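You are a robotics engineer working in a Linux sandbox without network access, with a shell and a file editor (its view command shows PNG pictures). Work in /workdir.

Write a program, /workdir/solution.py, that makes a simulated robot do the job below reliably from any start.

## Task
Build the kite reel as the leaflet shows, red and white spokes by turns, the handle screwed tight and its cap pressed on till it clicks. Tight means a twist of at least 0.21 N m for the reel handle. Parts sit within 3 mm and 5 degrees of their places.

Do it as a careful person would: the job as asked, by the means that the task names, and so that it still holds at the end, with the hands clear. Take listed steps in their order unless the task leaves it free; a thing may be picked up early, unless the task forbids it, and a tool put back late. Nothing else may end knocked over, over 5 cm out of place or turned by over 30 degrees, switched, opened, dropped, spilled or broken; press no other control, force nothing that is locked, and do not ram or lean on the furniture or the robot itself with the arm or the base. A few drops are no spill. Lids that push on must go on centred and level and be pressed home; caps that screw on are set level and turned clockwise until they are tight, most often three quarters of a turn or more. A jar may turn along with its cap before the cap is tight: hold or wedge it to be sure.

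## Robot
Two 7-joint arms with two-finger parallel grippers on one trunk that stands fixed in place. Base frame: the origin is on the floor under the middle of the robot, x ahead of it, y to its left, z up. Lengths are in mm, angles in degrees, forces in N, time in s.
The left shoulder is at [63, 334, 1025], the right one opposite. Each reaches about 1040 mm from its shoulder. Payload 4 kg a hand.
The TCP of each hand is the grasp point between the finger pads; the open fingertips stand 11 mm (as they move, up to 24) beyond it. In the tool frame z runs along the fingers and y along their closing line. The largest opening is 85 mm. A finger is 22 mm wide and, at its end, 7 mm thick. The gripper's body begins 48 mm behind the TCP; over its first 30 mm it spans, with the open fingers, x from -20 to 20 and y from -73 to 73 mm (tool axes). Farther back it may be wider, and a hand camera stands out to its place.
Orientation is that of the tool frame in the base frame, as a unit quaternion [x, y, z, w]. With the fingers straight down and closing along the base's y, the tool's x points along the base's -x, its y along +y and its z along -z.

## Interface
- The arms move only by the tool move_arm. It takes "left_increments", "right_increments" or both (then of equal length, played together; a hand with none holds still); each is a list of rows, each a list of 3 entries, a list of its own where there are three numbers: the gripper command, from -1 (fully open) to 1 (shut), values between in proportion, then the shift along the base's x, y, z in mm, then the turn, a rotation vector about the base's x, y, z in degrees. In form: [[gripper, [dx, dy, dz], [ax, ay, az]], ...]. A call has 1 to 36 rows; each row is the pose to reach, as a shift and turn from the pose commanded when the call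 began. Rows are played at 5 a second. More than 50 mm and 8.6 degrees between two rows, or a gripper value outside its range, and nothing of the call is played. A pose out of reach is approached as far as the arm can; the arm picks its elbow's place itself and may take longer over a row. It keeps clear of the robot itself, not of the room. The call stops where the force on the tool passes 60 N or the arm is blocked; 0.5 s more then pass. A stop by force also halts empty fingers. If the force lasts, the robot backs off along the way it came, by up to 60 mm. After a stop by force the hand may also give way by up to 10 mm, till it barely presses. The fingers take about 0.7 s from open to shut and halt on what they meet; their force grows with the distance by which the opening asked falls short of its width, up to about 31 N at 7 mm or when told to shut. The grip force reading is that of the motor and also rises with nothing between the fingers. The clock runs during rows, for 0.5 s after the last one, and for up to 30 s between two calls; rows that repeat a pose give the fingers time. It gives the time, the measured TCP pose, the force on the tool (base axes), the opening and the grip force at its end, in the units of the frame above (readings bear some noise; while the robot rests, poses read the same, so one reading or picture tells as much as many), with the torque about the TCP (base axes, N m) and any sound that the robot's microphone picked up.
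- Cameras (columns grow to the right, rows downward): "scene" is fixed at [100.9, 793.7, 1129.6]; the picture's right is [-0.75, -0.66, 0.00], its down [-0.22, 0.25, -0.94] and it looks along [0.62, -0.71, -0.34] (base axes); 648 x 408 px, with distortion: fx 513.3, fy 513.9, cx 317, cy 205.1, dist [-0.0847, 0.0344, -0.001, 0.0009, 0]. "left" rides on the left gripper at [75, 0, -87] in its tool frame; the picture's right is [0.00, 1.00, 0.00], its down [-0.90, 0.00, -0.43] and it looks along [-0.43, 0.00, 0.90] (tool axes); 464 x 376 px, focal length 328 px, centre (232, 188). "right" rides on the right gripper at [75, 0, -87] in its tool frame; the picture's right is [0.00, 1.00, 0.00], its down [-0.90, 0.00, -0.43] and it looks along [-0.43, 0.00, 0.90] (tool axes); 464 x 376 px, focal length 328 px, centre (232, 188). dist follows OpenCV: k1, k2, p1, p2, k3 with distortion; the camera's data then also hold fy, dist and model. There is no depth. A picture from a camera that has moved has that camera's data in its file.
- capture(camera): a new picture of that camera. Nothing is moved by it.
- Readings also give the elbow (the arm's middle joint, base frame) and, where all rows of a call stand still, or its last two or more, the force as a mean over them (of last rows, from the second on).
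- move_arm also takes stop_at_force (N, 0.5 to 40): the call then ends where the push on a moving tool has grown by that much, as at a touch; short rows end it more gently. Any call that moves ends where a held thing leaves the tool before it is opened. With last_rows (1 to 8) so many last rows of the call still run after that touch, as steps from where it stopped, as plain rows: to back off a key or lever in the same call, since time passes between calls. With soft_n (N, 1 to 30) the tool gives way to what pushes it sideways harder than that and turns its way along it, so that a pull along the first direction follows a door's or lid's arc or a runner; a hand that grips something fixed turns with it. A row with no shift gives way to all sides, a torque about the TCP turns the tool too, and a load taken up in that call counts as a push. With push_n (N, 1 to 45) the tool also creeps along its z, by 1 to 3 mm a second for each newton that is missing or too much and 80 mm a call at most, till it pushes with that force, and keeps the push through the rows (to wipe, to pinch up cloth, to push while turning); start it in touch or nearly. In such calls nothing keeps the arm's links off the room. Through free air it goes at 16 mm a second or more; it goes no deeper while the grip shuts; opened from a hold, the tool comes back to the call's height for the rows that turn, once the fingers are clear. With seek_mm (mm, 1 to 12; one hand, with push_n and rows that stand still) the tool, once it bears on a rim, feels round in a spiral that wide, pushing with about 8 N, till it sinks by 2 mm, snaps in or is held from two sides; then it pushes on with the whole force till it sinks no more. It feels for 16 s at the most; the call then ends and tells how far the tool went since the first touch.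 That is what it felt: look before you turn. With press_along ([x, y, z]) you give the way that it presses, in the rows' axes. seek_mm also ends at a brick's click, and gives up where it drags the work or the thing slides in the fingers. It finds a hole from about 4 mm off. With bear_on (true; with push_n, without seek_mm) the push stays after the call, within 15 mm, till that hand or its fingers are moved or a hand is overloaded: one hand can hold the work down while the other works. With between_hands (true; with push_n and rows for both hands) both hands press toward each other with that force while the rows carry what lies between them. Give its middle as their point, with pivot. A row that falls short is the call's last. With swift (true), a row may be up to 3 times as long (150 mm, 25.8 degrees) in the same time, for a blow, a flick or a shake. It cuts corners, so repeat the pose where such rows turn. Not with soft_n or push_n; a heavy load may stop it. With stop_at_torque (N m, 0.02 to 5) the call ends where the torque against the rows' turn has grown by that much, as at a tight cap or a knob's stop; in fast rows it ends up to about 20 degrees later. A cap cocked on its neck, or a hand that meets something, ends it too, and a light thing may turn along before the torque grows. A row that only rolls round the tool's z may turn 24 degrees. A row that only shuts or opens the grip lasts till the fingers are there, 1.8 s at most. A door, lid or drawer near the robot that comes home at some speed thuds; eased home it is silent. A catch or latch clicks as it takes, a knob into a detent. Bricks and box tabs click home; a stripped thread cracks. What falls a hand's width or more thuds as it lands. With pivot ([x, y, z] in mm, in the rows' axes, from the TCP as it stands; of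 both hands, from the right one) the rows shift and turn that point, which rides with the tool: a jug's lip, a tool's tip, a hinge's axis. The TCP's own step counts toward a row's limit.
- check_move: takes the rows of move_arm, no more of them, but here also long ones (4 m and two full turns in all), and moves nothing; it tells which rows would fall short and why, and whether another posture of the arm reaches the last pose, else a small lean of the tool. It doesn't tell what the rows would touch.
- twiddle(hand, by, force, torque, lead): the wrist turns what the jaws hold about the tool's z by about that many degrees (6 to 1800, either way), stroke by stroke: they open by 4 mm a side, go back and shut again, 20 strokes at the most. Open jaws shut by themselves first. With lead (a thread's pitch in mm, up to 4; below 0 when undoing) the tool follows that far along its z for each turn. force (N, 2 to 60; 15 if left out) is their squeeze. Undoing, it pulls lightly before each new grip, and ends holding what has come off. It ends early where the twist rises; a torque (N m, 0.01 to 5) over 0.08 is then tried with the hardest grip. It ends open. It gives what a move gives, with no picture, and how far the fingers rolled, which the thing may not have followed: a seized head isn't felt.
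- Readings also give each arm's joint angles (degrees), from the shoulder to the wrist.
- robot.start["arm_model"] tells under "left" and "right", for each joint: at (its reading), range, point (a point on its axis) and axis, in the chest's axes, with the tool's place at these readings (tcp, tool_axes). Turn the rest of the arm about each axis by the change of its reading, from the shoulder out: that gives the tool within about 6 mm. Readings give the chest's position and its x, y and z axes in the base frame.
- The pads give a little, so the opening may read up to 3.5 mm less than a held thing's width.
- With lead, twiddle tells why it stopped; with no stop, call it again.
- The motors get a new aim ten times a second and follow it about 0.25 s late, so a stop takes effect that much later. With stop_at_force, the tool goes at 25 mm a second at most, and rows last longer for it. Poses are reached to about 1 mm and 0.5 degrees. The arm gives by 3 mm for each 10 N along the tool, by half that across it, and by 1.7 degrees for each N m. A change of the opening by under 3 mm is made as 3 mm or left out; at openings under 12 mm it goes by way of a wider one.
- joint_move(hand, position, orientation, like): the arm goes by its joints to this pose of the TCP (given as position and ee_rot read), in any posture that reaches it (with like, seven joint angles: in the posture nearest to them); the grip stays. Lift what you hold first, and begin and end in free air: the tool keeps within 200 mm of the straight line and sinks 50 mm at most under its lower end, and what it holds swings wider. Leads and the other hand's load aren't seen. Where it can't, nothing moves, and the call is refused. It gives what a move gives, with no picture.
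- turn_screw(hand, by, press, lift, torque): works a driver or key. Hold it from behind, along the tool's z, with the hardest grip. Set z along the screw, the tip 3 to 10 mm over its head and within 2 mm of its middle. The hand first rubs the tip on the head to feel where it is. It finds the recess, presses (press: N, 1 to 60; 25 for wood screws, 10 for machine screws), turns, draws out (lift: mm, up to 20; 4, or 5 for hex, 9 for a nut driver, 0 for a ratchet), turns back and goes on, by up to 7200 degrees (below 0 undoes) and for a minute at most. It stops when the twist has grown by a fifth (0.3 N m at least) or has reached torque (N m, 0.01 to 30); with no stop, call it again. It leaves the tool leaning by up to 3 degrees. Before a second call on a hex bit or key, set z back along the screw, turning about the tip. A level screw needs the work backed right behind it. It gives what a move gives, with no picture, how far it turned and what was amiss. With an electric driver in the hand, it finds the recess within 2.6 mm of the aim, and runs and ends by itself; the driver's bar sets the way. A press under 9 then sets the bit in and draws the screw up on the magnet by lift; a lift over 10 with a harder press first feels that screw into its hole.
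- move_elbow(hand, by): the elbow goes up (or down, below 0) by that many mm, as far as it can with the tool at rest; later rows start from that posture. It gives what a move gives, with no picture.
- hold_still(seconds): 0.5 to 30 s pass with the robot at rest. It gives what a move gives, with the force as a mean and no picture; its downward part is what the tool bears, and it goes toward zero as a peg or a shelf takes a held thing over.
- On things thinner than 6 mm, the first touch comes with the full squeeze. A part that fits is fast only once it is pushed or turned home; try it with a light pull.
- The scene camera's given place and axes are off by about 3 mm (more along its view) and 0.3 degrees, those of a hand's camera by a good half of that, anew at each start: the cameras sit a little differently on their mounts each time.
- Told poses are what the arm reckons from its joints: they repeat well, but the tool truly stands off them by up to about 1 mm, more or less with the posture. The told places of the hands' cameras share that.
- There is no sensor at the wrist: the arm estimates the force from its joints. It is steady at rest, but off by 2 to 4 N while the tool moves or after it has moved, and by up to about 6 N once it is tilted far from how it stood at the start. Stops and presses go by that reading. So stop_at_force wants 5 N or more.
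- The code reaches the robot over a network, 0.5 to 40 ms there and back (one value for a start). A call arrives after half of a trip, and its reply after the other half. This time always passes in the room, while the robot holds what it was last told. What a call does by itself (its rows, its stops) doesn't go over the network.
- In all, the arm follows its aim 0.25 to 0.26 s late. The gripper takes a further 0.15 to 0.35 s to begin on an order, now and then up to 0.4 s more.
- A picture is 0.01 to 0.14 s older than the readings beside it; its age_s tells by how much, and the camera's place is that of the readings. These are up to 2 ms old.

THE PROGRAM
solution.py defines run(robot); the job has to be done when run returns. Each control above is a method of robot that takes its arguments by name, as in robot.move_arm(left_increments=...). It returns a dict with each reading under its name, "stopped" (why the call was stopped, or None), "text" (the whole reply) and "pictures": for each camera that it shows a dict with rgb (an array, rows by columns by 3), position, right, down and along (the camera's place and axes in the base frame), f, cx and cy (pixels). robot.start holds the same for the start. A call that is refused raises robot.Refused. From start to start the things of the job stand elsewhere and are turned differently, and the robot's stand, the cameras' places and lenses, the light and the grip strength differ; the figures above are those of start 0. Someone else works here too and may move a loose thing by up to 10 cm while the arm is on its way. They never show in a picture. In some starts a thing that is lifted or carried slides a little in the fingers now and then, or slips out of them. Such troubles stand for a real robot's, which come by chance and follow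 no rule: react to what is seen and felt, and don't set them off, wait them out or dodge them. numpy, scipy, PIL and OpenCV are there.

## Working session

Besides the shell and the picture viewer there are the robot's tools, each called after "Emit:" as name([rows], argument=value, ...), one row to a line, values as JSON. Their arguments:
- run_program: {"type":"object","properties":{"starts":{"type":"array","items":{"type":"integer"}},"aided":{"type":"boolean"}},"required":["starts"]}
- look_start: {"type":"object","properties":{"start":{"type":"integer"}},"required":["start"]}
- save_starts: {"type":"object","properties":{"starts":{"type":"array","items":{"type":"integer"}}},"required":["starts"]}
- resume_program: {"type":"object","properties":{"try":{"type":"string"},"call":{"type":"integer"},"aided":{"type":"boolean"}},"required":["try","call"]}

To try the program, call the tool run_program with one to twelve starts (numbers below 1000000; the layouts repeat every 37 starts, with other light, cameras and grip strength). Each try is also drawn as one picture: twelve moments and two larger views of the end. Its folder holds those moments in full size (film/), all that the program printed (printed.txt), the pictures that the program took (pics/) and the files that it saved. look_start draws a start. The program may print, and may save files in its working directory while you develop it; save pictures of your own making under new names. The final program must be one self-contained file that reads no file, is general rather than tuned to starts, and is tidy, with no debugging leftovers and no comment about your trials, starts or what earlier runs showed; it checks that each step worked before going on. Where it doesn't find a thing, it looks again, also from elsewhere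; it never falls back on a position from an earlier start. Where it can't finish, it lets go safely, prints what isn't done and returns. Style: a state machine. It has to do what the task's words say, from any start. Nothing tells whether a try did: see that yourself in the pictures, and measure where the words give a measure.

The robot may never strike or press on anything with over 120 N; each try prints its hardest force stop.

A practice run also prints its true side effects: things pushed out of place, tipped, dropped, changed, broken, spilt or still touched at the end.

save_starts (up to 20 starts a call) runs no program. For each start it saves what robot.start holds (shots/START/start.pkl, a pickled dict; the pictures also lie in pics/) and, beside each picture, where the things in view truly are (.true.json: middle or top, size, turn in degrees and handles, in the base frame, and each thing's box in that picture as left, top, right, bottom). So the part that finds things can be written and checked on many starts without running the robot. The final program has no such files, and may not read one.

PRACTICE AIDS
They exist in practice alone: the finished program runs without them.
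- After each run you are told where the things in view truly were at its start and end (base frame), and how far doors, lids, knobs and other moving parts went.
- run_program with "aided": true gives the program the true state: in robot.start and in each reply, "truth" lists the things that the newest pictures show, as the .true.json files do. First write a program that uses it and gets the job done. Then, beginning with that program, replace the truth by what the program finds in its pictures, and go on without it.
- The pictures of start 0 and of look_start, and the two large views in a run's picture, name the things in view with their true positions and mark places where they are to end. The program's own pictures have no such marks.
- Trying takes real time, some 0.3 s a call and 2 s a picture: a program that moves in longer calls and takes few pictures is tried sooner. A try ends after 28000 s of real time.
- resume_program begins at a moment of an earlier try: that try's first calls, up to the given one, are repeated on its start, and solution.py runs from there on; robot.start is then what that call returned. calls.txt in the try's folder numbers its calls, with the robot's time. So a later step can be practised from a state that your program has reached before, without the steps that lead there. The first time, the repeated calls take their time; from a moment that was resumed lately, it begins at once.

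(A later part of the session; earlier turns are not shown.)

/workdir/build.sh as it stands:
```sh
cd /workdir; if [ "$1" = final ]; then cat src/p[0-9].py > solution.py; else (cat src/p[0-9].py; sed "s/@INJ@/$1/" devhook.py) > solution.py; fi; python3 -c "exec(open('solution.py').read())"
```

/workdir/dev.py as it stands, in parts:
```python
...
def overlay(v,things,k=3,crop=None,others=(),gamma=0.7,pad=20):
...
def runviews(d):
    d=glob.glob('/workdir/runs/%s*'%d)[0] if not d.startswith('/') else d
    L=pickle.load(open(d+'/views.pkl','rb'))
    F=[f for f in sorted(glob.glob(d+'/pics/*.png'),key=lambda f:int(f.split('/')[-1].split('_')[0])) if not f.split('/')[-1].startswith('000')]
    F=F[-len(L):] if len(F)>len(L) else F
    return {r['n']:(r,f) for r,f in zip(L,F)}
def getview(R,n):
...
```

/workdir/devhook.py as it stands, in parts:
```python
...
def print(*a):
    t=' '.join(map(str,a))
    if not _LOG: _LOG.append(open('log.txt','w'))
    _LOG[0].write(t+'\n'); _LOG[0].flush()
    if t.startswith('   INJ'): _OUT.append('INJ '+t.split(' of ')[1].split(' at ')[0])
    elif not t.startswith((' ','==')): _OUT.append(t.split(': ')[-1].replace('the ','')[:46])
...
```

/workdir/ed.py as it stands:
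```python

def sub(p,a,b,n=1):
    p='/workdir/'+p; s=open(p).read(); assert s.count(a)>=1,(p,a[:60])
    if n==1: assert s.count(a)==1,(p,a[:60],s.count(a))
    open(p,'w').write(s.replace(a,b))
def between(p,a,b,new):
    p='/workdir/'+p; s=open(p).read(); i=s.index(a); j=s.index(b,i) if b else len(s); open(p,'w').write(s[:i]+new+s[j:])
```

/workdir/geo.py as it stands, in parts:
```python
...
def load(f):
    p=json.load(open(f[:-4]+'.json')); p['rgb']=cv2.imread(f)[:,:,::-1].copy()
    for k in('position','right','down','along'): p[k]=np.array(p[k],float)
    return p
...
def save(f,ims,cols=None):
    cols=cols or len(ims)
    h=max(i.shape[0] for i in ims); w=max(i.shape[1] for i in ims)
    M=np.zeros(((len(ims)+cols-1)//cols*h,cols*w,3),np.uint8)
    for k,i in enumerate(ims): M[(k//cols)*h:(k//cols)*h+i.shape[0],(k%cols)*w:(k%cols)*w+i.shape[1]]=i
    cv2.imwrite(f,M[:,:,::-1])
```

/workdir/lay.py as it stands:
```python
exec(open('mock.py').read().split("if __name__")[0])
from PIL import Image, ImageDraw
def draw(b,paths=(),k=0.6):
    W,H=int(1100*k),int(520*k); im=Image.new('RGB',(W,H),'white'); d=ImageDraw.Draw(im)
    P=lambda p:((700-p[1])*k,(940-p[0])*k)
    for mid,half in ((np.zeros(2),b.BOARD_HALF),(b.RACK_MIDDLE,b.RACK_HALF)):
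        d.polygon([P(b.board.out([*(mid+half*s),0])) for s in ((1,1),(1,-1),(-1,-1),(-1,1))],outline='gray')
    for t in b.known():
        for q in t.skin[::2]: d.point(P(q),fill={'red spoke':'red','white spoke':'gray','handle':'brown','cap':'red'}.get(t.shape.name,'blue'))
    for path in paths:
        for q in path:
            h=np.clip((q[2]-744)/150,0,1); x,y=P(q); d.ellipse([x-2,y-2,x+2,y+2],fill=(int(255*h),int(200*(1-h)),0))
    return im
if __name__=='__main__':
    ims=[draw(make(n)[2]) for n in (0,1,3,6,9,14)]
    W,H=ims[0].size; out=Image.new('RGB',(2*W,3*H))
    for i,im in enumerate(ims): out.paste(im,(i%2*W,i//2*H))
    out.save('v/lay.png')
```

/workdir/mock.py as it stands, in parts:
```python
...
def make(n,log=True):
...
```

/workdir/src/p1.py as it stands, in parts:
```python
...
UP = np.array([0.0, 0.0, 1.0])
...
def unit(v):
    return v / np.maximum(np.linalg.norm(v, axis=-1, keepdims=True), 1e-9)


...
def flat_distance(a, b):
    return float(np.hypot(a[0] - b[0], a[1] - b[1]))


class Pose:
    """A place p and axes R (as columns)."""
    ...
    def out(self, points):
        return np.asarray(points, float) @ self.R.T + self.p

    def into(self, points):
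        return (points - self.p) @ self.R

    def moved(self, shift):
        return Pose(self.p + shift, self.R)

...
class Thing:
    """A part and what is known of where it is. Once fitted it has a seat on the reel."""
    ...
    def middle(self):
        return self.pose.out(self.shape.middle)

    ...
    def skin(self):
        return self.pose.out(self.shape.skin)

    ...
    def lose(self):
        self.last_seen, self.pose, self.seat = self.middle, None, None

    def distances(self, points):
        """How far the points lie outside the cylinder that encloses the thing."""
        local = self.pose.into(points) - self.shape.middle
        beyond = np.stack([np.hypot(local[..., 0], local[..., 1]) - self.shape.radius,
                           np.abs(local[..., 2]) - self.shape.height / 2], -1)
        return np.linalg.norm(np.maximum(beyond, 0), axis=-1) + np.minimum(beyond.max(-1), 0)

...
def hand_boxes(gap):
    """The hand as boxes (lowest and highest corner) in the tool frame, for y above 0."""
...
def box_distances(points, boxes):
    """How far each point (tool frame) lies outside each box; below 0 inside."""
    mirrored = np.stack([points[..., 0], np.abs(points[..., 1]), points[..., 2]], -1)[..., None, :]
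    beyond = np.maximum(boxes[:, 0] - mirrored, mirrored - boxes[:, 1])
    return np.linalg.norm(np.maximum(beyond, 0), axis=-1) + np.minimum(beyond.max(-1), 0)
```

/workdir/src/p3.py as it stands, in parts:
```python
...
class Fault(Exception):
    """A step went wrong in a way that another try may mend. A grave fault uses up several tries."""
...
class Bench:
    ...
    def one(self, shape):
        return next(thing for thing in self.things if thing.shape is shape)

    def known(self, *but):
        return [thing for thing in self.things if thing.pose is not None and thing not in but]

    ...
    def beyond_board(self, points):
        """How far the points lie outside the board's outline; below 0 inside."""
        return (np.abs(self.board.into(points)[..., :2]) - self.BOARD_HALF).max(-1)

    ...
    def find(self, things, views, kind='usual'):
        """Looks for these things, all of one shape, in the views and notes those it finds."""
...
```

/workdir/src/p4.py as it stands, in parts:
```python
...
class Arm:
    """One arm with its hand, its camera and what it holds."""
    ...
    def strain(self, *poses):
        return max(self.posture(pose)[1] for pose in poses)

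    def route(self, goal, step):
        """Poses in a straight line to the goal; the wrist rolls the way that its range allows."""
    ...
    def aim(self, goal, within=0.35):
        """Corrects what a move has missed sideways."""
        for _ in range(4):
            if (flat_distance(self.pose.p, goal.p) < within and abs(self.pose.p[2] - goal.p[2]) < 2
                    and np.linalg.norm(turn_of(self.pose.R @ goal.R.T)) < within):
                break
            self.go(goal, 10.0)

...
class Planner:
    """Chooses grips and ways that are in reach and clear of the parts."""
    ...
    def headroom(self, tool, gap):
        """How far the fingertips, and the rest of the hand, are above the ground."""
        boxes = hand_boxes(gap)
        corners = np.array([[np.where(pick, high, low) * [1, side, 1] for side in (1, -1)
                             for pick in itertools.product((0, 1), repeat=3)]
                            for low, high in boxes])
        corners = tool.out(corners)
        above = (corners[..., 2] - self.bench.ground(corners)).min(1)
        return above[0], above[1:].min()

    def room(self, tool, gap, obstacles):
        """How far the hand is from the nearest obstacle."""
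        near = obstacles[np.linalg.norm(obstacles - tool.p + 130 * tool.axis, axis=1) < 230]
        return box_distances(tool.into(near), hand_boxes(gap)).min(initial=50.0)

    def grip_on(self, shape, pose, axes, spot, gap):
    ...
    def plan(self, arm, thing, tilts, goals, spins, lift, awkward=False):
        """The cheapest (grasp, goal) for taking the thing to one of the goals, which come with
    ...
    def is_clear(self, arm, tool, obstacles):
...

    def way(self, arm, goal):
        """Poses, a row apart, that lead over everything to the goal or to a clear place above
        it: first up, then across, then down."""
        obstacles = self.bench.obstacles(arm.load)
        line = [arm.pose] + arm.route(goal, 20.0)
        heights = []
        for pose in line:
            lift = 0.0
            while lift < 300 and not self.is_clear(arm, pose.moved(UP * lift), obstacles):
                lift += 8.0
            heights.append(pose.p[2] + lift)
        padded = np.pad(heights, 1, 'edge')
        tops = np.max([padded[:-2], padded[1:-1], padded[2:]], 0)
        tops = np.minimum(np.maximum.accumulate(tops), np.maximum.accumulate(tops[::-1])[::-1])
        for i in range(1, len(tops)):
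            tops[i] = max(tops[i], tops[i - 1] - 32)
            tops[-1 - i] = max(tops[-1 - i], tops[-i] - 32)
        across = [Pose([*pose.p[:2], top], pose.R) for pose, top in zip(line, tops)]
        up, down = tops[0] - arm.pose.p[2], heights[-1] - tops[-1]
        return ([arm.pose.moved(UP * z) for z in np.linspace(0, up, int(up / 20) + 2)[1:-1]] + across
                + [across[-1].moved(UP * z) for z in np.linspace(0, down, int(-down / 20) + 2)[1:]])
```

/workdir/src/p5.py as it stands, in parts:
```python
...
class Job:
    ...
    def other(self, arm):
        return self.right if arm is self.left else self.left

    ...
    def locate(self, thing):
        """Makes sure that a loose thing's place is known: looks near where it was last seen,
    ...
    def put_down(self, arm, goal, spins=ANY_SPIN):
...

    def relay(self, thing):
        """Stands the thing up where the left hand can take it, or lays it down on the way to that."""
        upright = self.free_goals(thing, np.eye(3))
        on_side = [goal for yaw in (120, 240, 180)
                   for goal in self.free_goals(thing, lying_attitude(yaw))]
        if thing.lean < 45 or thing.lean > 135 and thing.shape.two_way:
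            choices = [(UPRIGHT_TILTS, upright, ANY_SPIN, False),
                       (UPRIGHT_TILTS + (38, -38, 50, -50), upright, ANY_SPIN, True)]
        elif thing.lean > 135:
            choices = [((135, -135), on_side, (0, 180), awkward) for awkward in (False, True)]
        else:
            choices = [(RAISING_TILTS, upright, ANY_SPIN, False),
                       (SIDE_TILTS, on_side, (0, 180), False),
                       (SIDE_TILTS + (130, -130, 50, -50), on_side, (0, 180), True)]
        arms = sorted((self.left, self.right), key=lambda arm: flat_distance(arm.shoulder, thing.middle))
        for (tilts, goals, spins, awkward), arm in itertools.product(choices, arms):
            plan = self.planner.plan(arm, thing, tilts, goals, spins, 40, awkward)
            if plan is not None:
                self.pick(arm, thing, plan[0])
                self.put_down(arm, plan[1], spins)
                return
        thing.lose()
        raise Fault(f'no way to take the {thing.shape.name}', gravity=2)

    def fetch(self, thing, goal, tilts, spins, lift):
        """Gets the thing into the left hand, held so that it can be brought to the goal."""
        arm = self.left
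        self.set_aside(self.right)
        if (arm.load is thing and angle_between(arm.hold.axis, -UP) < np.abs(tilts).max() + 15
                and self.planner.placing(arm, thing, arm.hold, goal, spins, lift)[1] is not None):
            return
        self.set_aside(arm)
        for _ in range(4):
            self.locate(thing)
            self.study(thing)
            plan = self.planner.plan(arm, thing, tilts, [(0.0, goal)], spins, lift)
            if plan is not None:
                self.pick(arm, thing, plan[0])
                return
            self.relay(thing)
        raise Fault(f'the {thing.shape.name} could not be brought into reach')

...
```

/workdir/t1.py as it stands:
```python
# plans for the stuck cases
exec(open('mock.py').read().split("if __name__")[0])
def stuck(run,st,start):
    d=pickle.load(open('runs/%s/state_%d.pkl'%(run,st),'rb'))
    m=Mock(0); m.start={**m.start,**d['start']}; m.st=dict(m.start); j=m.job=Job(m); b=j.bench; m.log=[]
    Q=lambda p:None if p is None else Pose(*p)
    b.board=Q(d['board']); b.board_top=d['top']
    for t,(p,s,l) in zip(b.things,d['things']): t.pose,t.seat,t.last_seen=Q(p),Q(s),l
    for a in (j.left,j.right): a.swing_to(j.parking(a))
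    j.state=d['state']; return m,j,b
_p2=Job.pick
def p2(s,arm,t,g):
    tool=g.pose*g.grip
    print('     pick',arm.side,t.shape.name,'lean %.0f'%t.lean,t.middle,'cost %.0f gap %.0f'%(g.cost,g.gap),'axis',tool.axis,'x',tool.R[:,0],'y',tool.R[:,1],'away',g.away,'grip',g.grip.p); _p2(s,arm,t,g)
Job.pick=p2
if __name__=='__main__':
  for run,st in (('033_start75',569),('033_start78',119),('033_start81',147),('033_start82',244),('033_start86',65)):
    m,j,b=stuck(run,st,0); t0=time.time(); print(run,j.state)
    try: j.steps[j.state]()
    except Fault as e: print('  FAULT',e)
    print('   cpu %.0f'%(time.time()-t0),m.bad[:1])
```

View /workdir/v/lay.png

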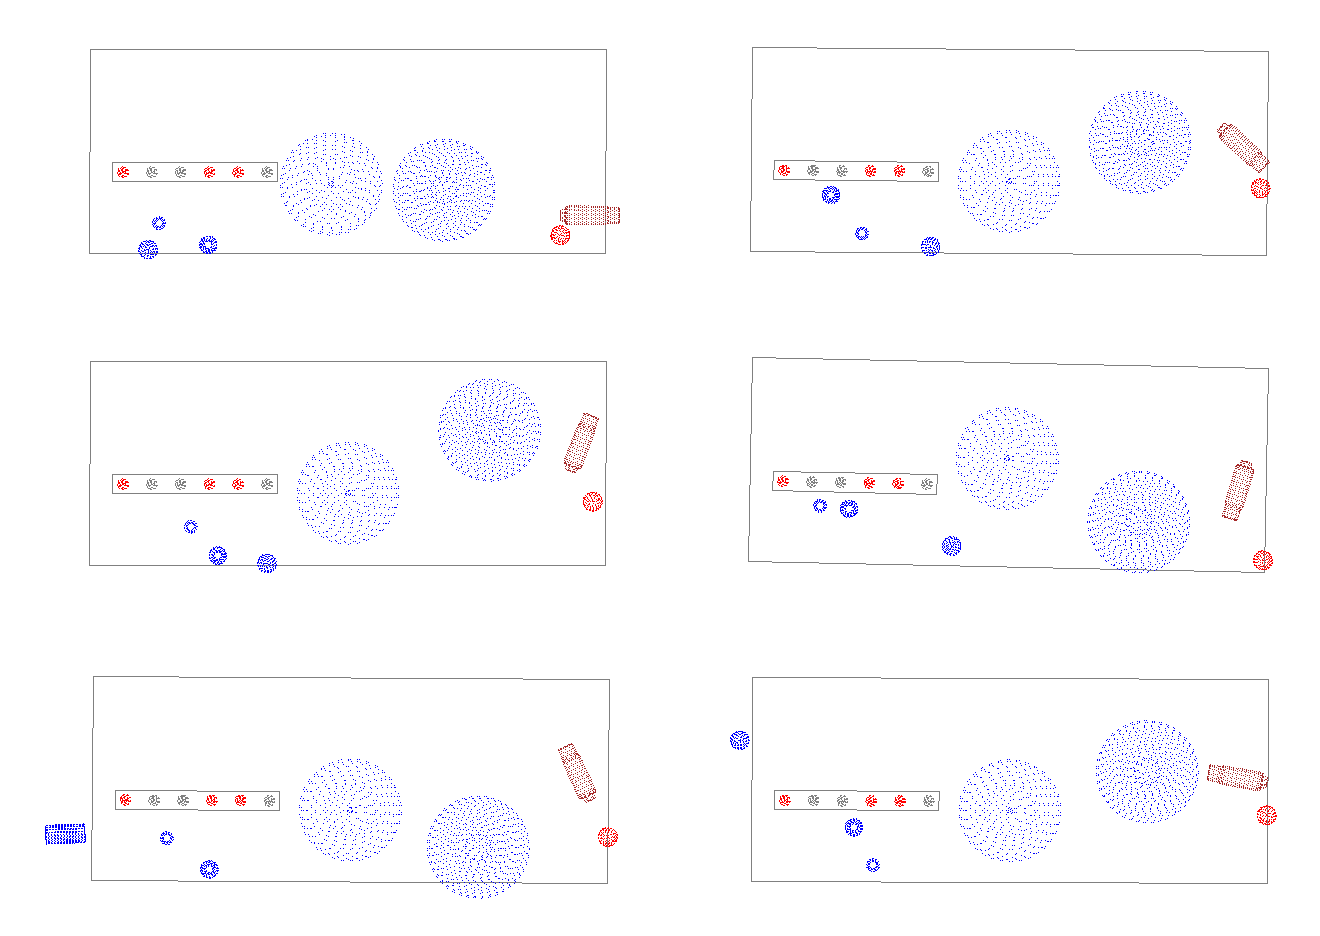

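```bash
cd /workdir && cp -r src src_034pre && python3 - <<'E'
from ed import *
between('src/p4.py','    def way(self, arm, goal):',None,'''    def track(self, arm, goal, bow):
        """Poses to the goal on a line that is set off sideways by bow. A load is kept low."""
        start, run = arm.pose.p, (goal.p - arm.pose.p) * [1, 1, 0]
        if arm.load is None or np.linalg.norm(run) < 60:
            return [arm.pose] + arm.route(goal, 20.0)
        side, slant = bow * unit(np.cross(UP, run)), unit(run) * min(0.2 * abs(bow), 20)
        corners = start + np.array([0 * run, side + slant, side + run - slant, run])
        lengths = np.cumsum([0, *np.linalg.norm(np.diff(corners, axis=0), axis=1)])
        poses = [arm.pose] + arm.route(goal, 20.0 * np.linalg.norm(goal.p - start) / lengths[-1])
        for i, length in enumerate(np.linspace(0, lengths[-1], len(poses))[1:-1], 1):
            x, y = (np.interp(length, lengths, corners[:, k]) for k in (0, 1))
            poses[i] = Pose([x, y, min(start[2], goal.p[2])], poses[i].R)
        return poses

    def lift_over(self, arm, track, obstacles):
        """Poses, a row apart, that follow the track over everything: up, across and down."""
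        heights = []
        for pose in track:
            lift = 0.0
            while lift < 300 and not self.is_clear(arm, pose.moved(UP * lift), obstacles):
                lift += 8.0
            heights.append(pose.p[2] + lift)
        padded = np.pad(heights, 1, 'edge')
        tops = np.max([padded[:-2], padded[1:-1], padded[2:]], 0)
        tops = np.minimum(np.maximum.accumulate(tops), np.maximum.accumulate(tops[::-1])[::-1])
        for i in range(1, len(tops)):
            tops[i] = max(tops[i], tops[i - 1] - 32)
            tops[-1 - i] = max(tops[-1 - i], tops[-i] - 32)
        across = [Pose([*pose.p[:2], top], pose.R) for pose, top in zip(track, tops)]
        up, down = tops[0] - arm.pose.p[2], heights[-1] - tops[-1]
        return ([arm.pose.moved(UP * z) for z in np.linspace(0, up, int(up / 20) + 2)[1:-1]] + across
                + [across[-1].moved(UP * z) for z in np.linspace(0, down, int(-down / 20) + 2)[1:]])

    def hazard(self, arm, poses):
        """How badly the load could fall on this way: from high up, or near the board's edge."""
        middles = np.array([(pose * arm.hold).out(arm.load.shape.middle) for pose in poses])
        heights = middles[:, 2] - self.bench.board_top - arm.load.shape.height / 2
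        return (10 + np.maximum(heights, 0) + np.maximum(self.bench.beyond_board(middles) + 70, 0)).sum()

    def way(self, arm, goal):
        """Poses, a row apart, that lead to the goal or to a clear place above it. A load goes
        round what is in its way rather than over it, where that is safer."""
        obstacles = self.bench.obstacles(arm.load)
        ways = [self.lift_over(arm, self.track(arm, goal, 0), obstacles)]
        if arm.load is None or flat_distance(arm.pose.p, goal.p) < 60:
            return ways[0]
        for bow in (45, -45, 105, -105):
            track = self.track(arm, goal, bow)
            if self.hazard(arm, track) < min(self.hazard(arm, way) for way in ways):
                poses = self.lift_over(arm, track, obstacles)
                if arm.strain(*poses) < arm.strain(*ways[0]) + 4:
                    ways.append(poses)
        return min(ways, key=lambda way: self.hazard(arm, way))
''')
sub('src/p5.py','''    def relay(self, thing):
        """Stands the thing up where the left hand can take it, or lays it down on the way to that."""
''','''    def relay(self, thing):
        """Stands the thing up where the left hand can take it, or lays it down on the way to
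        that. Tells whether there was a way."""
''')
sub('src/p5.py','''                self.put_down(arm, plan[1], spins)
                return
        thing.lose()
        raise Fault(f'no way to take the {thing.shape.name}', gravity=2)
''','''                self.put_down(arm, plan[1], spins)
                return True
        return False

    def make_room(self, thing):
        """Moves a small loose part away from beside the thing. Tells whether there was one."""
        gaps = {other: other.distances(thing.skin).min() for other in self.bench.known(thing)
                if other.seat is None and not other.shape.holes}
        return any(self.relay(other) for other in sorted(gaps, key=gaps.get) if gaps[other] < 45)
''')
sub('src/p5.py','''        for _ in range(4):
            self.locate(thing)''','''        for _ in range(6):
            self.locate(thing)''')
sub('src/p5.py','''            self.relay(thing)
        raise''','''            if not self.relay(thing) and not self.make_room(thing):
                thing.lose()
                raise Fault(f'no way to take the {thing.shape.name}', gravity=2)
        raise''')
E
cat >> lay.py <<'E'
E
cat > lay2.py <<'E'
exec(open('lay.py').read().split("if __name__")[0])
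PATHS=[]
_pl=Arm.play
def pl(s,poses):
    if s.load is not None and len(poses)>4:
        P=[]
        for p in poses:
            t=Thing(s.load.shape,p*s.hold); P.append([*t.middle[:2],t.skin[:,2].min()])
        PATHS.append((s.load.shape.name,np.array(P)))
    _pl(s,poses)
Arm.play=pl
_w=Planner.way; CPU=[]
def w(s,a,g):
    t0=time.time(); r=_w(s,a,g); CPU.append(time.time()-t0); return r
Planner.way=w
ims=[]
for n in map(int,sys.argv[1:]):
    m,j,b=make(n); m.log=[]; b0=make(n)[2]; PATHS.clear()
    for k in ('handle run down','handle tight','cap pressed home'): j.steps[k]=lambda:None
    j.state='disc with axle'; j.TRIES=2; j.run()
    print(n,[(a.split()[-1],len(P),int((P[:,2]-744).mean()),int(P[:,2].max()-744)) for a,P in PATHS],m.bad[:2],'cpu',np.round(sorted(CPU)[-3:],1))
    ims+=[draw(b0,[P for a,P in PATHS if 'spoke' in a]),draw(b0,[P for a,P in PATHS if 'spoke' not in a])]
W,H=ims[0].size; out=Image.new('RGB',(2*W,len(ims)//2*H))
for i,im in enumerate(ims): out.paste(im,(i%2*W,i//2*H))
out.save('v/lay.png')
E
(python3 lay2.py 0 3 9 > /tmp/a.txt 2>&1 &) ; python3 t1.py 2>&1 | tail -12; sleep 45; cat /tmp/a.txt
```

```text
     pick left red spoke lean 0 [550.23 502.5  786.25] cost -0 gap 42 axis [-0. -0. -1.] x [ 0.97  0.26 -0.  ] y [ 0.26 -0.97  0.  ] away [0. 0. 1.] grip [ 0.  0. 77.]
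   cpu 12 []
033_start82 ball bearing
     pick left ball bearing lean 0 [633.28 221.14 748.5 ] cost 39 gap 42 axis [ 0.16 -0.59 -0.79] x [-0.2   0.76 -0.62] y [0.97 0.26 0.  ] away [-0.16  0.59  0.79] grip [ 6.17  0.   25.89]
     pick left ball bearing lean 0 [561.15 249.84 748.5 ] cost 11 gap 53 axis [-0. -0. -1.] x [1. 0. 0.] y [ 0. -1.  0.] away [0. 0. 1.] grip [ 0.  0. 25.]
   cpu 27 []
033_start86 hub
     pick left red spoke lean 0 [653.46 252.98 786.25] cost 1 gap 42 axis [-0. -0. -1.] x [ 0.71 -0.71  0.  ] y [-0.71 -0.71  0.  ] away [0. 0. 1.] grip [ 0.  0. 77.]
     pick left hub lean 90 [691.81 265.11 759.6 ] cost 15 gap 56 axis [-0.  0. -1.] x [-0.07 -1.   -0.  ] y [-1.    0.07  0.  ] away [0. 0. 1.] grip [-18.17  -0.    54.  ]
     pick left hub lean 90 [550.17 463.67 759.6 ] cost 11 gap 56 axis [ 0.23 -0.41 -0.88] x [ 0.44 -0.76  0.47] y [-0.87 -0.5  -0.  ] away [0. 0. 1.] grip [14.13 -0.   61.51]
     pick left hub lean 0 [550.17 463.67 776.65] cost 4 gap 56 axis [-0. -0. -1.] x [ 0.97  0.26 -0.  ] y [ 0.26 -0.97  0.  ] away [0. 0. 1.] grip [ 0.  0. 70.]
   cpu 20 []
Traceback (most recent call last):
  File "/workdir/lay2.py", line 1, in <module>
    exec(open('lay.py').read().split("if __name__")[0])
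    ~~~~^^^^^^^^^^^^^^^^^^^^^^^^^^^^^^^^^^^^^^^^^^^^^^^
  File "<string>", line 1
    exec(open('mock.py').read().split("
                                      ^
SyntaxError: unterminated string literal (detected at line 1)
```

```bash
cd /workdir && sed -i '1s/.*/exec(open("lay.py").read().split("\\nif __name__")[0])/' lay2.py && python3 lay2.py 0 3 9
```

```text
the kite reel is built
0 [('hub', 19, 60, 152), ('spoke', 15, 25, 32), ('spoke', 11, 29, 40), ('spoke', 27, 28, 48), ('spoke', 8, 28, 31), ('spoke', 20, 24, 32), ('spoke', 22, 54, 104), ('disc', 15, 114, 152), ('bearing', 14, 95, 152), ('collar', 17, 75, 152), ('handle', 32, 22, 33), ('handle', 12, 98, 152), ('cap', 22, 97, 243)] [] cpu [3.8 3.8 4.5]
the kite reel is built
3 [('hub', 11, 86, 152), ('spoke', 19, 31, 48), ('spoke', 17, 24, 32), ('spoke', 25, 24, 32), ('spoke', 16, 30, 48), ('spoke', 16, 24, 32), ('spoke', 25, 25, 32), ('disc', 15, 106, 152), ('bearing', 15, 89, 152), ('collar', 16, 81, 152), ('handle', 17, 18, 26), ('handle', 11, 106, 152), ('cap', 16, 16, 16), ('cap', 13, 155, 243)] [] cpu [4.1 4.5 5.4]
the kite reel is built
9 [('hub', 28, 15, 22), ('hub', 23, 54, 152), ('spoke', 19, 31, 48), ('spoke', 17, 24, 32), ('spoke', 25, 24, 32), ('spoke', 16, 30, 48), ('spoke', 15, 25, 32), ('spoke', 25, 25, 32), ('disc', 14, 119, 152), ('bearing', 15, 88, 152), ('collar', 18, 72, 152), ('handle', 19, 18, 24), ('handle', 11, 106, 152), ('cap', 17, 16, 16), ('cap', 13, 155, 243)] [] cpu [4.5 5.1 5.4]
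```

View /workdir/v/lay.png

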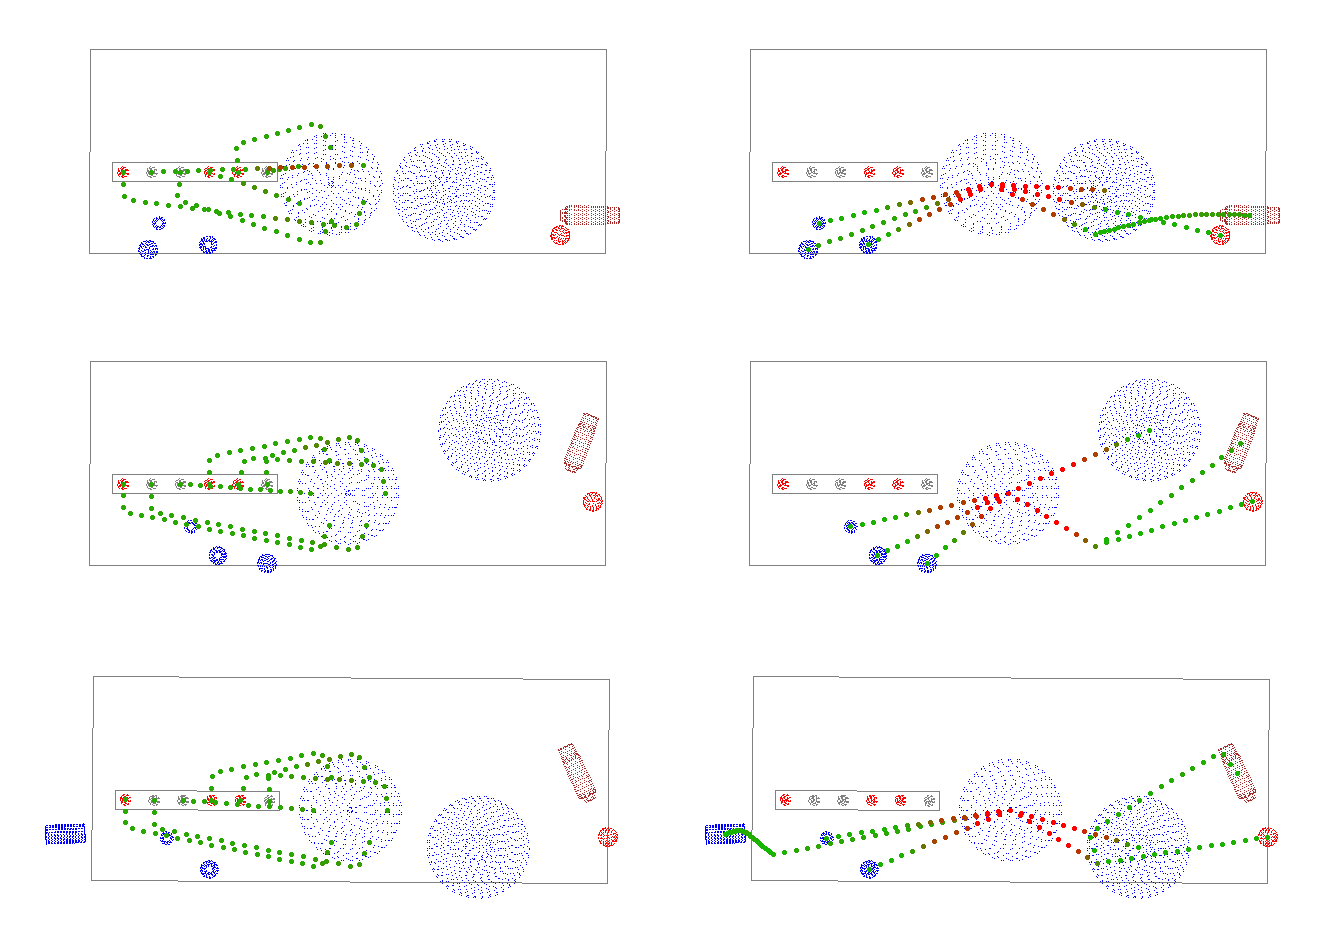

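```bash
cd /workdir && python3 - <<'E'
from ed import *
sub('src/p4.py','''        boxes = hand_boxes(gap)
        corners = np.array([[np.where(pick, high, low) * [1, side, 1] for side in (1, -1)
                             for pick in itertools.product((0, 1), repeat=3)]
                            for low, high in boxes])
        corners = tool.out(corners)
''','''        low, high = hand_boxes(gap).transpose(1, 0, 2)[:, :, None]
        corners = np.where(list(itertools.product((0, 1), repeat=3)), high, low)
        corners = tool.out(np.concatenate([corners, corners * [1, -1, 1]], 1))
''')
sub('src/p4.py','''        near = obstacles[np.linalg.norm(obstacles - tool.p + 130 * tool.axis, axis=1) < 230]
        return box_distances(tool.into(near), hand_boxes(gap)).min(initial=50.0)
''','''        local = tool.into(obstacles)
        near = (local[:, 2] < 50) & (np.abs(local[:, 1]) < 100) & (np.abs(local[:, 0] - 25) < 105)
        return box_distances(local[near], hand_boxes(gap)).min(initial=25.0)
''')
sub('src/p4.py','''        return ([arm.pose.moved(UP * z) for z in np.linspace(0, up, int(up / 20) + 2)[1:-1]] + across
''','''        return ([arm.pose.moved(UP * z) for z in np.linspace(0, up, int(up / 20) + 2)[1:]] + across
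''')
E
python3 lay2.py 0; grep -n "INJ\|slipped\|spot\|not found" runs/033_start109/printed.txt | head -20; ls runs/033_start109/*.pkl
```

```text
the kite reel is built
0 [('hub', 20, 58, 152), ('spoke', 16, 24, 32), ('spoke', 12, 29, 40), ('spoke', 28, 28, 48), ('spoke', 9, 28, 31), ('spoke', 21, 24, 32), ('spoke', 23, 52, 104), ('disc', 16, 112, 152), ('bearing', 15, 89, 152), ('collar', 18, 72, 152), ('handle', 33, 22, 33), ('handle', 13, 92, 152), ('cap', 23, 94, 243)] [] cpu [1.7 1.7 1.9]
21:red spoke 1: the red spoke slipped out of the left hand
23:   #89 spot red spoke lost
24:   #107 spot red spoke lost
25:   #125 spot red spoke lost
26:   #144 spot red spoke lost
27:red spoke 1: the red spoke was not found
29:   #149 spot red spoke lost
30:   #167 spot red spoke lost
31:   #185 spot red spoke lost
32:   #204 spot red spoke lost
33:red spoke 1: the red spoke was not found
35:   #209 spot red spoke lost
36:   #227 spot red spoke lost
37:   #245 spot red spoke lost
38:   #264 spot red spoke lost
39:red spoke 1: the red spoke was not found
41:   #269 spot red spoke lost
42:   #287 spot red spoke lost
43:   #305 spot red spoke lost
44:   #324 spot red spoke lost
runs/033_start109/state_0.pkl
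runs/033_start109/state_144.pkl
runs/033_start109/state_204.pkl
runs/033_start109/state_264.pkl
runs/033_start109/state_324.pkl
runs/033_start109/state_384.pkl
runs/033_start109/state_43.pkl
runs/033_start109/state_444.pkl
runs/033_start109/state_504.pkl
runs/033_start109/state_564.pkl
runs/033_start109/state_59.pkl
runs/033_start109/state_624.pkl
runs/033_start109/state_684.pkl
runs/033_start109/state_76.pkl
runs/033_start109/state_84.pkl
runs/033_start109/views.pkl
```

```bash
cd /workdir && cat > t2.py <<'E'
exec(open('dev.py').read())
R=runviews('033_start109'); ns=[n for n in R if 84<n<=89]; print(ns)
V=[getview(R,n) for n in ns]; b=V[-1][1]; views=[v for v,_ in V]
t=next(t for t in b.things if t.pose is None); print(t.shape.name,[ (x['centre'],x['tilt']) for x in views[0].rec['truth'] if x['name']=='red spoke'])
for kind in ('usual','fallen','leaning'):
    t0=time.time(); r=b.find([t],views,kind); print(kind,r,time.time()-t0, r and (t.middle,t.lean))
    if r: break
save('v/a.png',np.hstack([overlay(v,[t] if r else b.known()[2:6],2) for v in views]))
E
python3 t2.py
```

```text
[87, 89]
red spoke [([653.0, 495.0, 787.0], 0), ([643.0, 303.0, 788.0], 16), ([653.0, 351.0, 787.0], 0)]
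usual False 0.9788022041320801 False
fallen False 1.17460036277771 False
leaning True 1.9088315963745117 (array([641.67, 305.78, 787.19]), np.float64(13.059471424948425))Traceback (most recent call last):
  File "/workdir/t2.py", line 8, in <module>
    save('v/a.png',np.hstack([overlay(v,[t] if r else b.known()[2:6],2) for v in views]))
    ~~~~^^^^^^^^^^^^^^^^^^^^^^^^^^^^^^^^^^^^^^^^^^^^^^^^^^^^^^^^^^^^^^^^^^^^^^^^^^^^^^^^^
  File "/workdir/geo.py", line 32, in save
    for k,i in enumerate(ims): M[(k//cols)*h:(k//cols)*h+i.shape[0],(k%cols)*w:(k%cols)*w+i.shape[1]]=i
                               ~^^^^^^^^^^^^^^^^^^^^^^^^^^^^^^^^^^^^^^^^^^^^^^^^^^^^^^^^^^^^^^^^^^^^^
ValueError: could not broadcast input array from shape (1856,3) into shape (1856,3,3)
```

```bash
cd /workdir && sh build.sh && ls runs/033_start86/state* runs/033_start81/state* runs/033_start82/state* runs/033_start78/state* runs/033_start75/state* runs/033_start77/state* | tr '\n' ' ' | sed 's#runs/033_start##g'; printf '%s\n' /workdir/runs/033_start109/state_84.pkl /workdir/runs/033_start86/state_54.pkl /workdir/runs/033_start81/state_136.pkl /workdir/runs/033_start82/state_238.pkl /workdir/runs/033_start78/state_71.pkl /workdir/runs/033_start75/state_552.pkl /workdir/runs/033_start77/state_237.pkl > resume.txt; ls $(cat resume.txt)
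```

```text
75/state_0.pkl 75/state_104.pkl 75/state_116.pkl 75/state_131.pkl 75/state_170.pkl 75/state_244.pkl 75/state_264.pkl 75/state_282.pkl 75/state_304.pkl 75/state_306.pkl 75/state_316.pkl 75/state_351.pkl 75/state_354.pkl 75/state_380.pkl 75/state_399.pkl 75/state_43.pkl 75/state_450.pkl 75/state_483.pkl 75/state_518.pkl 75/state_552.pkl 75/state_569.pkl 75/state_582.pkl 75/state_595.pkl 75/state_608.pkl 75/state_621.pkl 75/state_634.pkl 75/state_647.pkl 75/state_660.pkl 75/state_673.pkl 75/state_686.pkl 75/state_69.pkl 75/state_84.pkl 77/state_0.pkl 77/state_105.pkl 77/state_123.pkl 77/state_143.pkl 77/state_160.pkl 77/state_180.pkl 77/state_199.pkl 77/state_201.pkl 77/state_217.pkl 77/state_226.pkl 77/state_237.pkl 77/state_250.pkl 77/state_264.pkl 77/state_279.pkl 77/state_294.pkl 77/state_309.pkl 77/state_324.pkl 77/state_339.pkl 77/state_354.pkl 77/state_369.pkl 77/state_43.pkl 77/state_60.pkl 77/state_90.pkl 78/state_0.pkl 78/state_119.pkl 78/state_125.pkl 78/state_131.pkl 78/state_137.pkl 78/state_143.pkl 78/state_149.pkl 78/state_155.pkl 78/state_161.pkl 78/state_167.pkl 78/state_173.pkl 78/state_43.pkl 78/state_53.pkl 78/state_62.pkl 78/state_71.pkl 81/state_0.pkl 81/state_136.pkl 81/state_147.pkl 81/state_153.pkl 81/state_159.pkl 81/state_165.pkl 81/state_171.pkl 81/state_177.pkl 81/state_183.pkl 81/state_189.pkl 81/state_195.pkl 81/state_43.pkl 81/state_64.pkl 81/state_73.pkl 82/state_0.pkl 82/state_114.pkl 82/state_134.pkl 82/state_154.pkl 82/state_174.pkl 82/state_191.pkl 82/state_210.pkl 82/state_212.pkl 82/state_228.pkl 82/state_238.pkl 82/state_244.pkl 82/state_245.pkl 82/state_246.pkl 82/state_247.pkl 82/state_248.pkl 82/state_249.pkl 82/state_43.pkl 82/state_53.pkl 82/state_74.pkl 82/state_95.pkl 86/state_0.pkl 86/state_101.pkl 86/state_107.pkl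 86/state_113.pkl 86/state_119.pkl 86/state_43.pkl 86/state_54.pkl 86/state_65.pkl 86/state_71.pkl 86/state_77.pkl 86/state_83.pkl 86/state_89.pkl 86/state_95.pkl /workdir/runs/033_start109/state_84.pkl
/workdir/runs/033_start75/state_552.pkl
/workdir/runs/033_start77/state_237.pkl
/workdir/runs/033_start78/state_71.pkl
/workdir/runs/033_start81/state_136.pkl
/workdir/runs/033_start82/state_238.pkl
/workdir/runs/033_start86/state_54.pkl
```

Emit:
resume_program(try="033_start109", call=84, aided=true)

```text
start 109: the program ran to its end; ended at 717 s after 341 calls; force stops 0; side effects: none; picture: runs/034_start109/film.png
truly, at the start (base frame, mm): reel disc with axle middle [699.0, 144.0, 813.0], turned -178.0 degrees; reel hub middle [692.0, 318.0, 776.0], turned 0.0 degrees; drilled reel disc middle [623.0, -104.0, 757.0], turned -10.0 degrees; ball bearing middle [567.0, 337.0, 748.0], turned -150.0 degrees; brass collar middle [608.0, 432.0, 750.0], turned 79.0 degrees; red spoke middle [653.0, 495.0, 787.0], turned -90.0 degrees; white spoke middle [653.0, 447.0, 787.0], turned -90.0 degrees; red spoke middle [653.0, 303.0, 787.0], turned -90.0 degrees; white spoke middle [653.0, 399.0, 787.0], turned -90.0 degrees; red spoke middle [653.0, 351.0, 787.0], turned -90.0 degrees; white spoke middle [653.0, 255.0, 787.0], turned -90.0 degrees; reel handle middle [689.0, -443.0, 751.0], turned -85.0 degrees; handle cap middle [575.0, -271.0, 752.0], turned -171.0 degrees; reel parts board middle [688.0, 120.0, 745.0], turned -90.0 degrees
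truly, at the end (base frame, mm): reel disc with axle middle [635.0, 140.0, 813.0], turned 36.0 degrees; reel hub middle [636.0, 140.0, 791.0], turned -159.0 degrees; drilled reel disc middle [635.0, 139.0, 837.0], turned -143.0 degrees; ball bearing middle [635.0, 139.0, 851.0], turned 51.0 degrees; brass collar middle [635.0, 139.0, 862.0], turned -83.0 degrees; red spoke middle [628.0, 201.0, 791.0], turned 97.0 degrees; white spoke middle [642.0, 78.0, 791.0], turned 126.0 degrees; red spoke middle [585.0, 103.0, 791.0], turned 172.0 degrees; white spoke middle [579.0, 164.0, 791.0], turned 51.0 degrees; red spoke middle [692.0, 115.0, 791.0], turned 67.0 degrees; white spoke middle [685.0, 176.0, 791.0], turned 96.0 degrees; reel handle middle [635.0, 140.0, 917.0], turned -17.0 degrees; handle cap middle [635.0, 140.0, 966.0], turned -142.0 degrees
cap was not where it had been seen; kite reel is built; end #425 t=717 real=1266
```

```bash
cd /workdir; uptime; cut -c1-200 runs/034_start109/log.txt | head -60; grep "==" runs/034_start109/log.txt; grep -h "^end" runs/03[23]*/printed.txt
```

```text
 21:19:49 up  9:00,  0 users,  load average: 0.12, 0.05, 0.12
== red spoke 1 #84 t=0 real=0
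   #89 spot red spoke err[ 0.9 -0.4 -0.2] lean 15.4/16
   #94 study red spoke err[ 1.1 -0.6 -0.9] lean 15.4/16
   #101 pick left red spoke at [634.5 301.4 820.4] tilt 15 J7 9 gap 18.0 hold [ 0.   0.  76.3] err[ 0.4 -1.4 -0.5] lean 15.2/16
   #103 measure_hold judge 0.29 -> 0.29 turn 0.0 hold [ 0.   0.  76.3] err[ 1.2 -0.4 -0.2] lean 0.3/1
   #103 follow_reel True 0.79 [622.4 129.3 744.3] 1.3 err[ 0.4 -0.7 -0.2] lean 0.0/0 spin -0.7
   #111 insert depth -0.4 F [-0.9  1.6  3.2]
   #114 follow_reel True 0.82 [622.8 129.4 743.9] 1.5 err[ 0.8 -0.6 -0.6] lean 0.0/0 spin -0.5
   #114 seat_miss red spoke 0.65 0.1
== red spoke 2 #114 t=199 real=85
   #122 pick left red spoke at [653.7 349.7 820.1] tilt 0 J7 -65 gap 17.3 hold [-0.3 -0.  77.2] err[ 0.7 -0.3 -1.8] lean 0.1/1
   #124 measure_hold judge 0.34 -> 0.34 turn 0.0 hold [-0.3 -0.  77.2] err[ 0.4 -0.9 -1.5] lean 0.2/0
   #124 follow_reel True 0.79 [622.7 129.2 744. ] 1.9 err[ 0.7 -0.8 -0.5] lean 0.0/0 spin -0.1
   #131 insert depth -1.1 F [0.8 0.  2.9]
   #134 follow_reel True 0.81 [623.2 129.4 744.1] 1.5 err[ 1.2 -0.6 -0.4] lean 0.0/0 spin -0.5
   #134 seat_miss red spoke 0.69 -1.1
== red spoke 3 #134 t=227 real=140
   #144 pick left red spoke at [654.  493.5 820.6] tilt 0 J7 -50 gap 17.3 hold [ 0.   0.  77.6] err[ 0.1 -0.5 -1.8] lean 0.2/0
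   #147 measure_hold judge 0.47 -> 0.47 turn 0.0 hold [ 0.   0.  77.6] err[-0.4 -0.8 -1.8] lean 0.1/0
   #147 follow_reel True 0.86 [622.8 129.4 744.3] 1.6 err[ 0.8 -0.6 -0.2] lean 0.0/0 spin -0.4
   #151 insert depth -0.9 F [-1.1  1.1 -0.2]
   #154 follow_reel True 0.75 [623.3 129.6 744. ] 1.6 err[ 0.3 -0.4 -0.5] lean 0.0/0 spin -0.4
   #154 seat_miss red spoke 0.71 -2.2
== white spoke 1 #154 t=259 real=202
   #157 follow white spoke 0.47 err[ 1.2 -0.9 -0.8] lean 0.0/0
   #160 follow white spoke 0.44 err[ 0.6 -1.  -1.3] lean 0.0/0
   #161 pick left white spoke at [654.5 254.6 820.9] tilt 0 J7 -33 gap 18.0 hold [-0.8  0.  77.5] err[ 0.6 -0.6 -1.3] lean 0.3/0
   #163 measure_hold judge 0.19 -> 0.19 turn 0.0 hold [-0.8  0.  77.5] err[ 0.4 -1.3 -0.5] lean 0.2/1
   #163 follow_reel True 0.67 [623.1 129.4 744.2] 120.9 err[ 0.1 -0.6 -0.3] lean 0.0/0 spin -1.1
   #165 measure_hold judge 0.24 -> 0.24 turn 0.0 hold [-0.8  0.  77.5] err[ 0.3 -0.4 -1.4] lean 0.1/1
   #165 follow_reel True 0.85 [623.1 129.6 743.8] 121.8 err[ 0.1 -0.4 -0.7] lean 0.0/0 spin -0.2
   #173 insert depth -0.7 F [-0.1  0.9  2.6]
   #176 follow_reel True 0.78 [623.7 129.7 744. ] 121.5 err[ 0.7 -0.3 -0.5] lean 0.0/0 spin -0.5
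   #176 seat_miss white spoke 0.46 -1.0
== white spoke 2 #176 t=288 real=258
   #180 follow white spoke 0.47 err[ 1.  -0.8 -1. ] lean 0.1/0
   #183 follow white spoke 0.36 err[ 0.8 -0.9 -1.8] lean 0.1/0
   #184 pick left white spoke at [653.9 397.8 821.2] tilt 0 J7 -60 gap 17.3 hold [ 0.5 -0.  78.2] err[ 1.  -1.  -1.8] lean 0.2/1
   #188 measure_hold judge 0.25 -> 0.25 turn 0.0 hold [ 0.5 -0.  78.2] err[-0.5 -0.8 -2. ] lean 0.1/0
   #188 follow_reel True 0.67 [623.6 129.6 744.3] 122.1 err[ 0.6 -0.4 -0.2] lean 0.0/0 spin 0.1
   #192 insert depth -1.8 F [-0.1  0.2  0.4]
   #195 follow_reel True 0.79 [624.4 129.7 743.9] 121.9 err[ 0.4 -0.3 -0.6] lean 0.0/0 spin -0.1
   #195 seat_miss white spoke 0.69 0.2
== white spoke 3 #195 t=316 real=318
   #198 follow white spoke 0.44 err[ 1.3 -0.5 -0.7] lean 0.1/0
   #201 follow white spoke 0.40 err[ 0.9 -0.7 -1.3] lean 0.1/0
   #202 pick left white spoke at [654.1 447.  820.8] tilt 0 J7 -28 gap 17.3 hold [-0.3 -0.  77.4] err[ 0.7 -0.1 -1.3] lean 0.1/1
   #204 measure_hold judge 0.18 -> 0.18 turn 0.0 hold [-0.3 -0.  77.4] err[ 0.6 -0.6 -1.1] lean 0.0/0
   #204 follow_reel True 0.67 [624.2 129.5 743.9] 121.6 err[ 0.2 -0.5 -0.6] lean 0.0/0 spin -0.4
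   #209 insert depth -0.6 F [-0.4  0.9  2.6]
   #212 follow_reel True 0.75 [623.7 129.8 743.8] 122.0 err[ 0.7 -0.2 -0.7] lean 0.0/0 spin 0.0
   #212 seat_miss white spoke 0.77 0.3
== all spokes checked #212 t=344 real=381
   #214 follow_reel True 0.79 [624.2 129.9 744. ] 122.0 err[ 1.2 -0.1 -0.5] lean 0.0/0 spin -0.0
   #214 seat_miss red spoke 0.66 -1.1
   #214 seat_miss white spoke 0.41 -1.0
   #214 seat_miss red spoke 0.69 -1.9
   #214 seat_miss white spoke 0.70 0.3
   #214 seat_miss red spoke 0.65 0.1
   #214 seat_miss white spoke 0.75 0.4
== red spoke 1 #84 t=0 real=0
== red spoke 2 #114 t=199 real=85
== red spoke 3 #134 t=227 real=140
== white spoke 1 #154 t=259 real=202
== white spoke 2 #176 t=288 real=258
== white spoke 3 #195 t=316 real=318
== all spokes checked #212 t=344 real=381
== drilled disc #214 t=345 real=385
== ball bearing #232 t=375 real=458
== brass collar #249 t=401 real=514
== handle set on #266 t=429 real=572
== handle run down #317 t=515 real=732
== handle tight #360 t=601 real=991
== cap set on #387 t=650 real=1161
== cap set on #392 t=661 real=1176
== cap pressed home #414 t=697 real=1236
end #447 t=775 real=1674
end #449 t=741 real=1611
end #412 t=704 real=1646
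end #450 t=765 real=1756
end #404 t=660 real=1491
end #419 t=714 real=1647
end #428 t=724 real=1686
end #321 t=532 real=1214
end #990 t=1688 real=2735
end #819 t=1533 real=2534
end #744 t=1215 real=1891
end #701 t=1176 real=2496
end #385 t=647 real=1228
end #180 t=307 real=556
end #201 t=344 real=614
end #251 t=450 real=1011
end #566 t=973 real=2086
end #125 t=229 real=406
end #600 t=973 real=2187
end #842 t=1358 real=2101
```

```bash
cd /workdir && sh build.sh "spoke=(0.22,2),hub=(0.25,1),bearing=(0.3,1),collar=(0.3,1),cap=(0.35,1),handle=(0.15,1),disc=(0.2,1)" && cp -r src src_035
```

```text
(no output)
```

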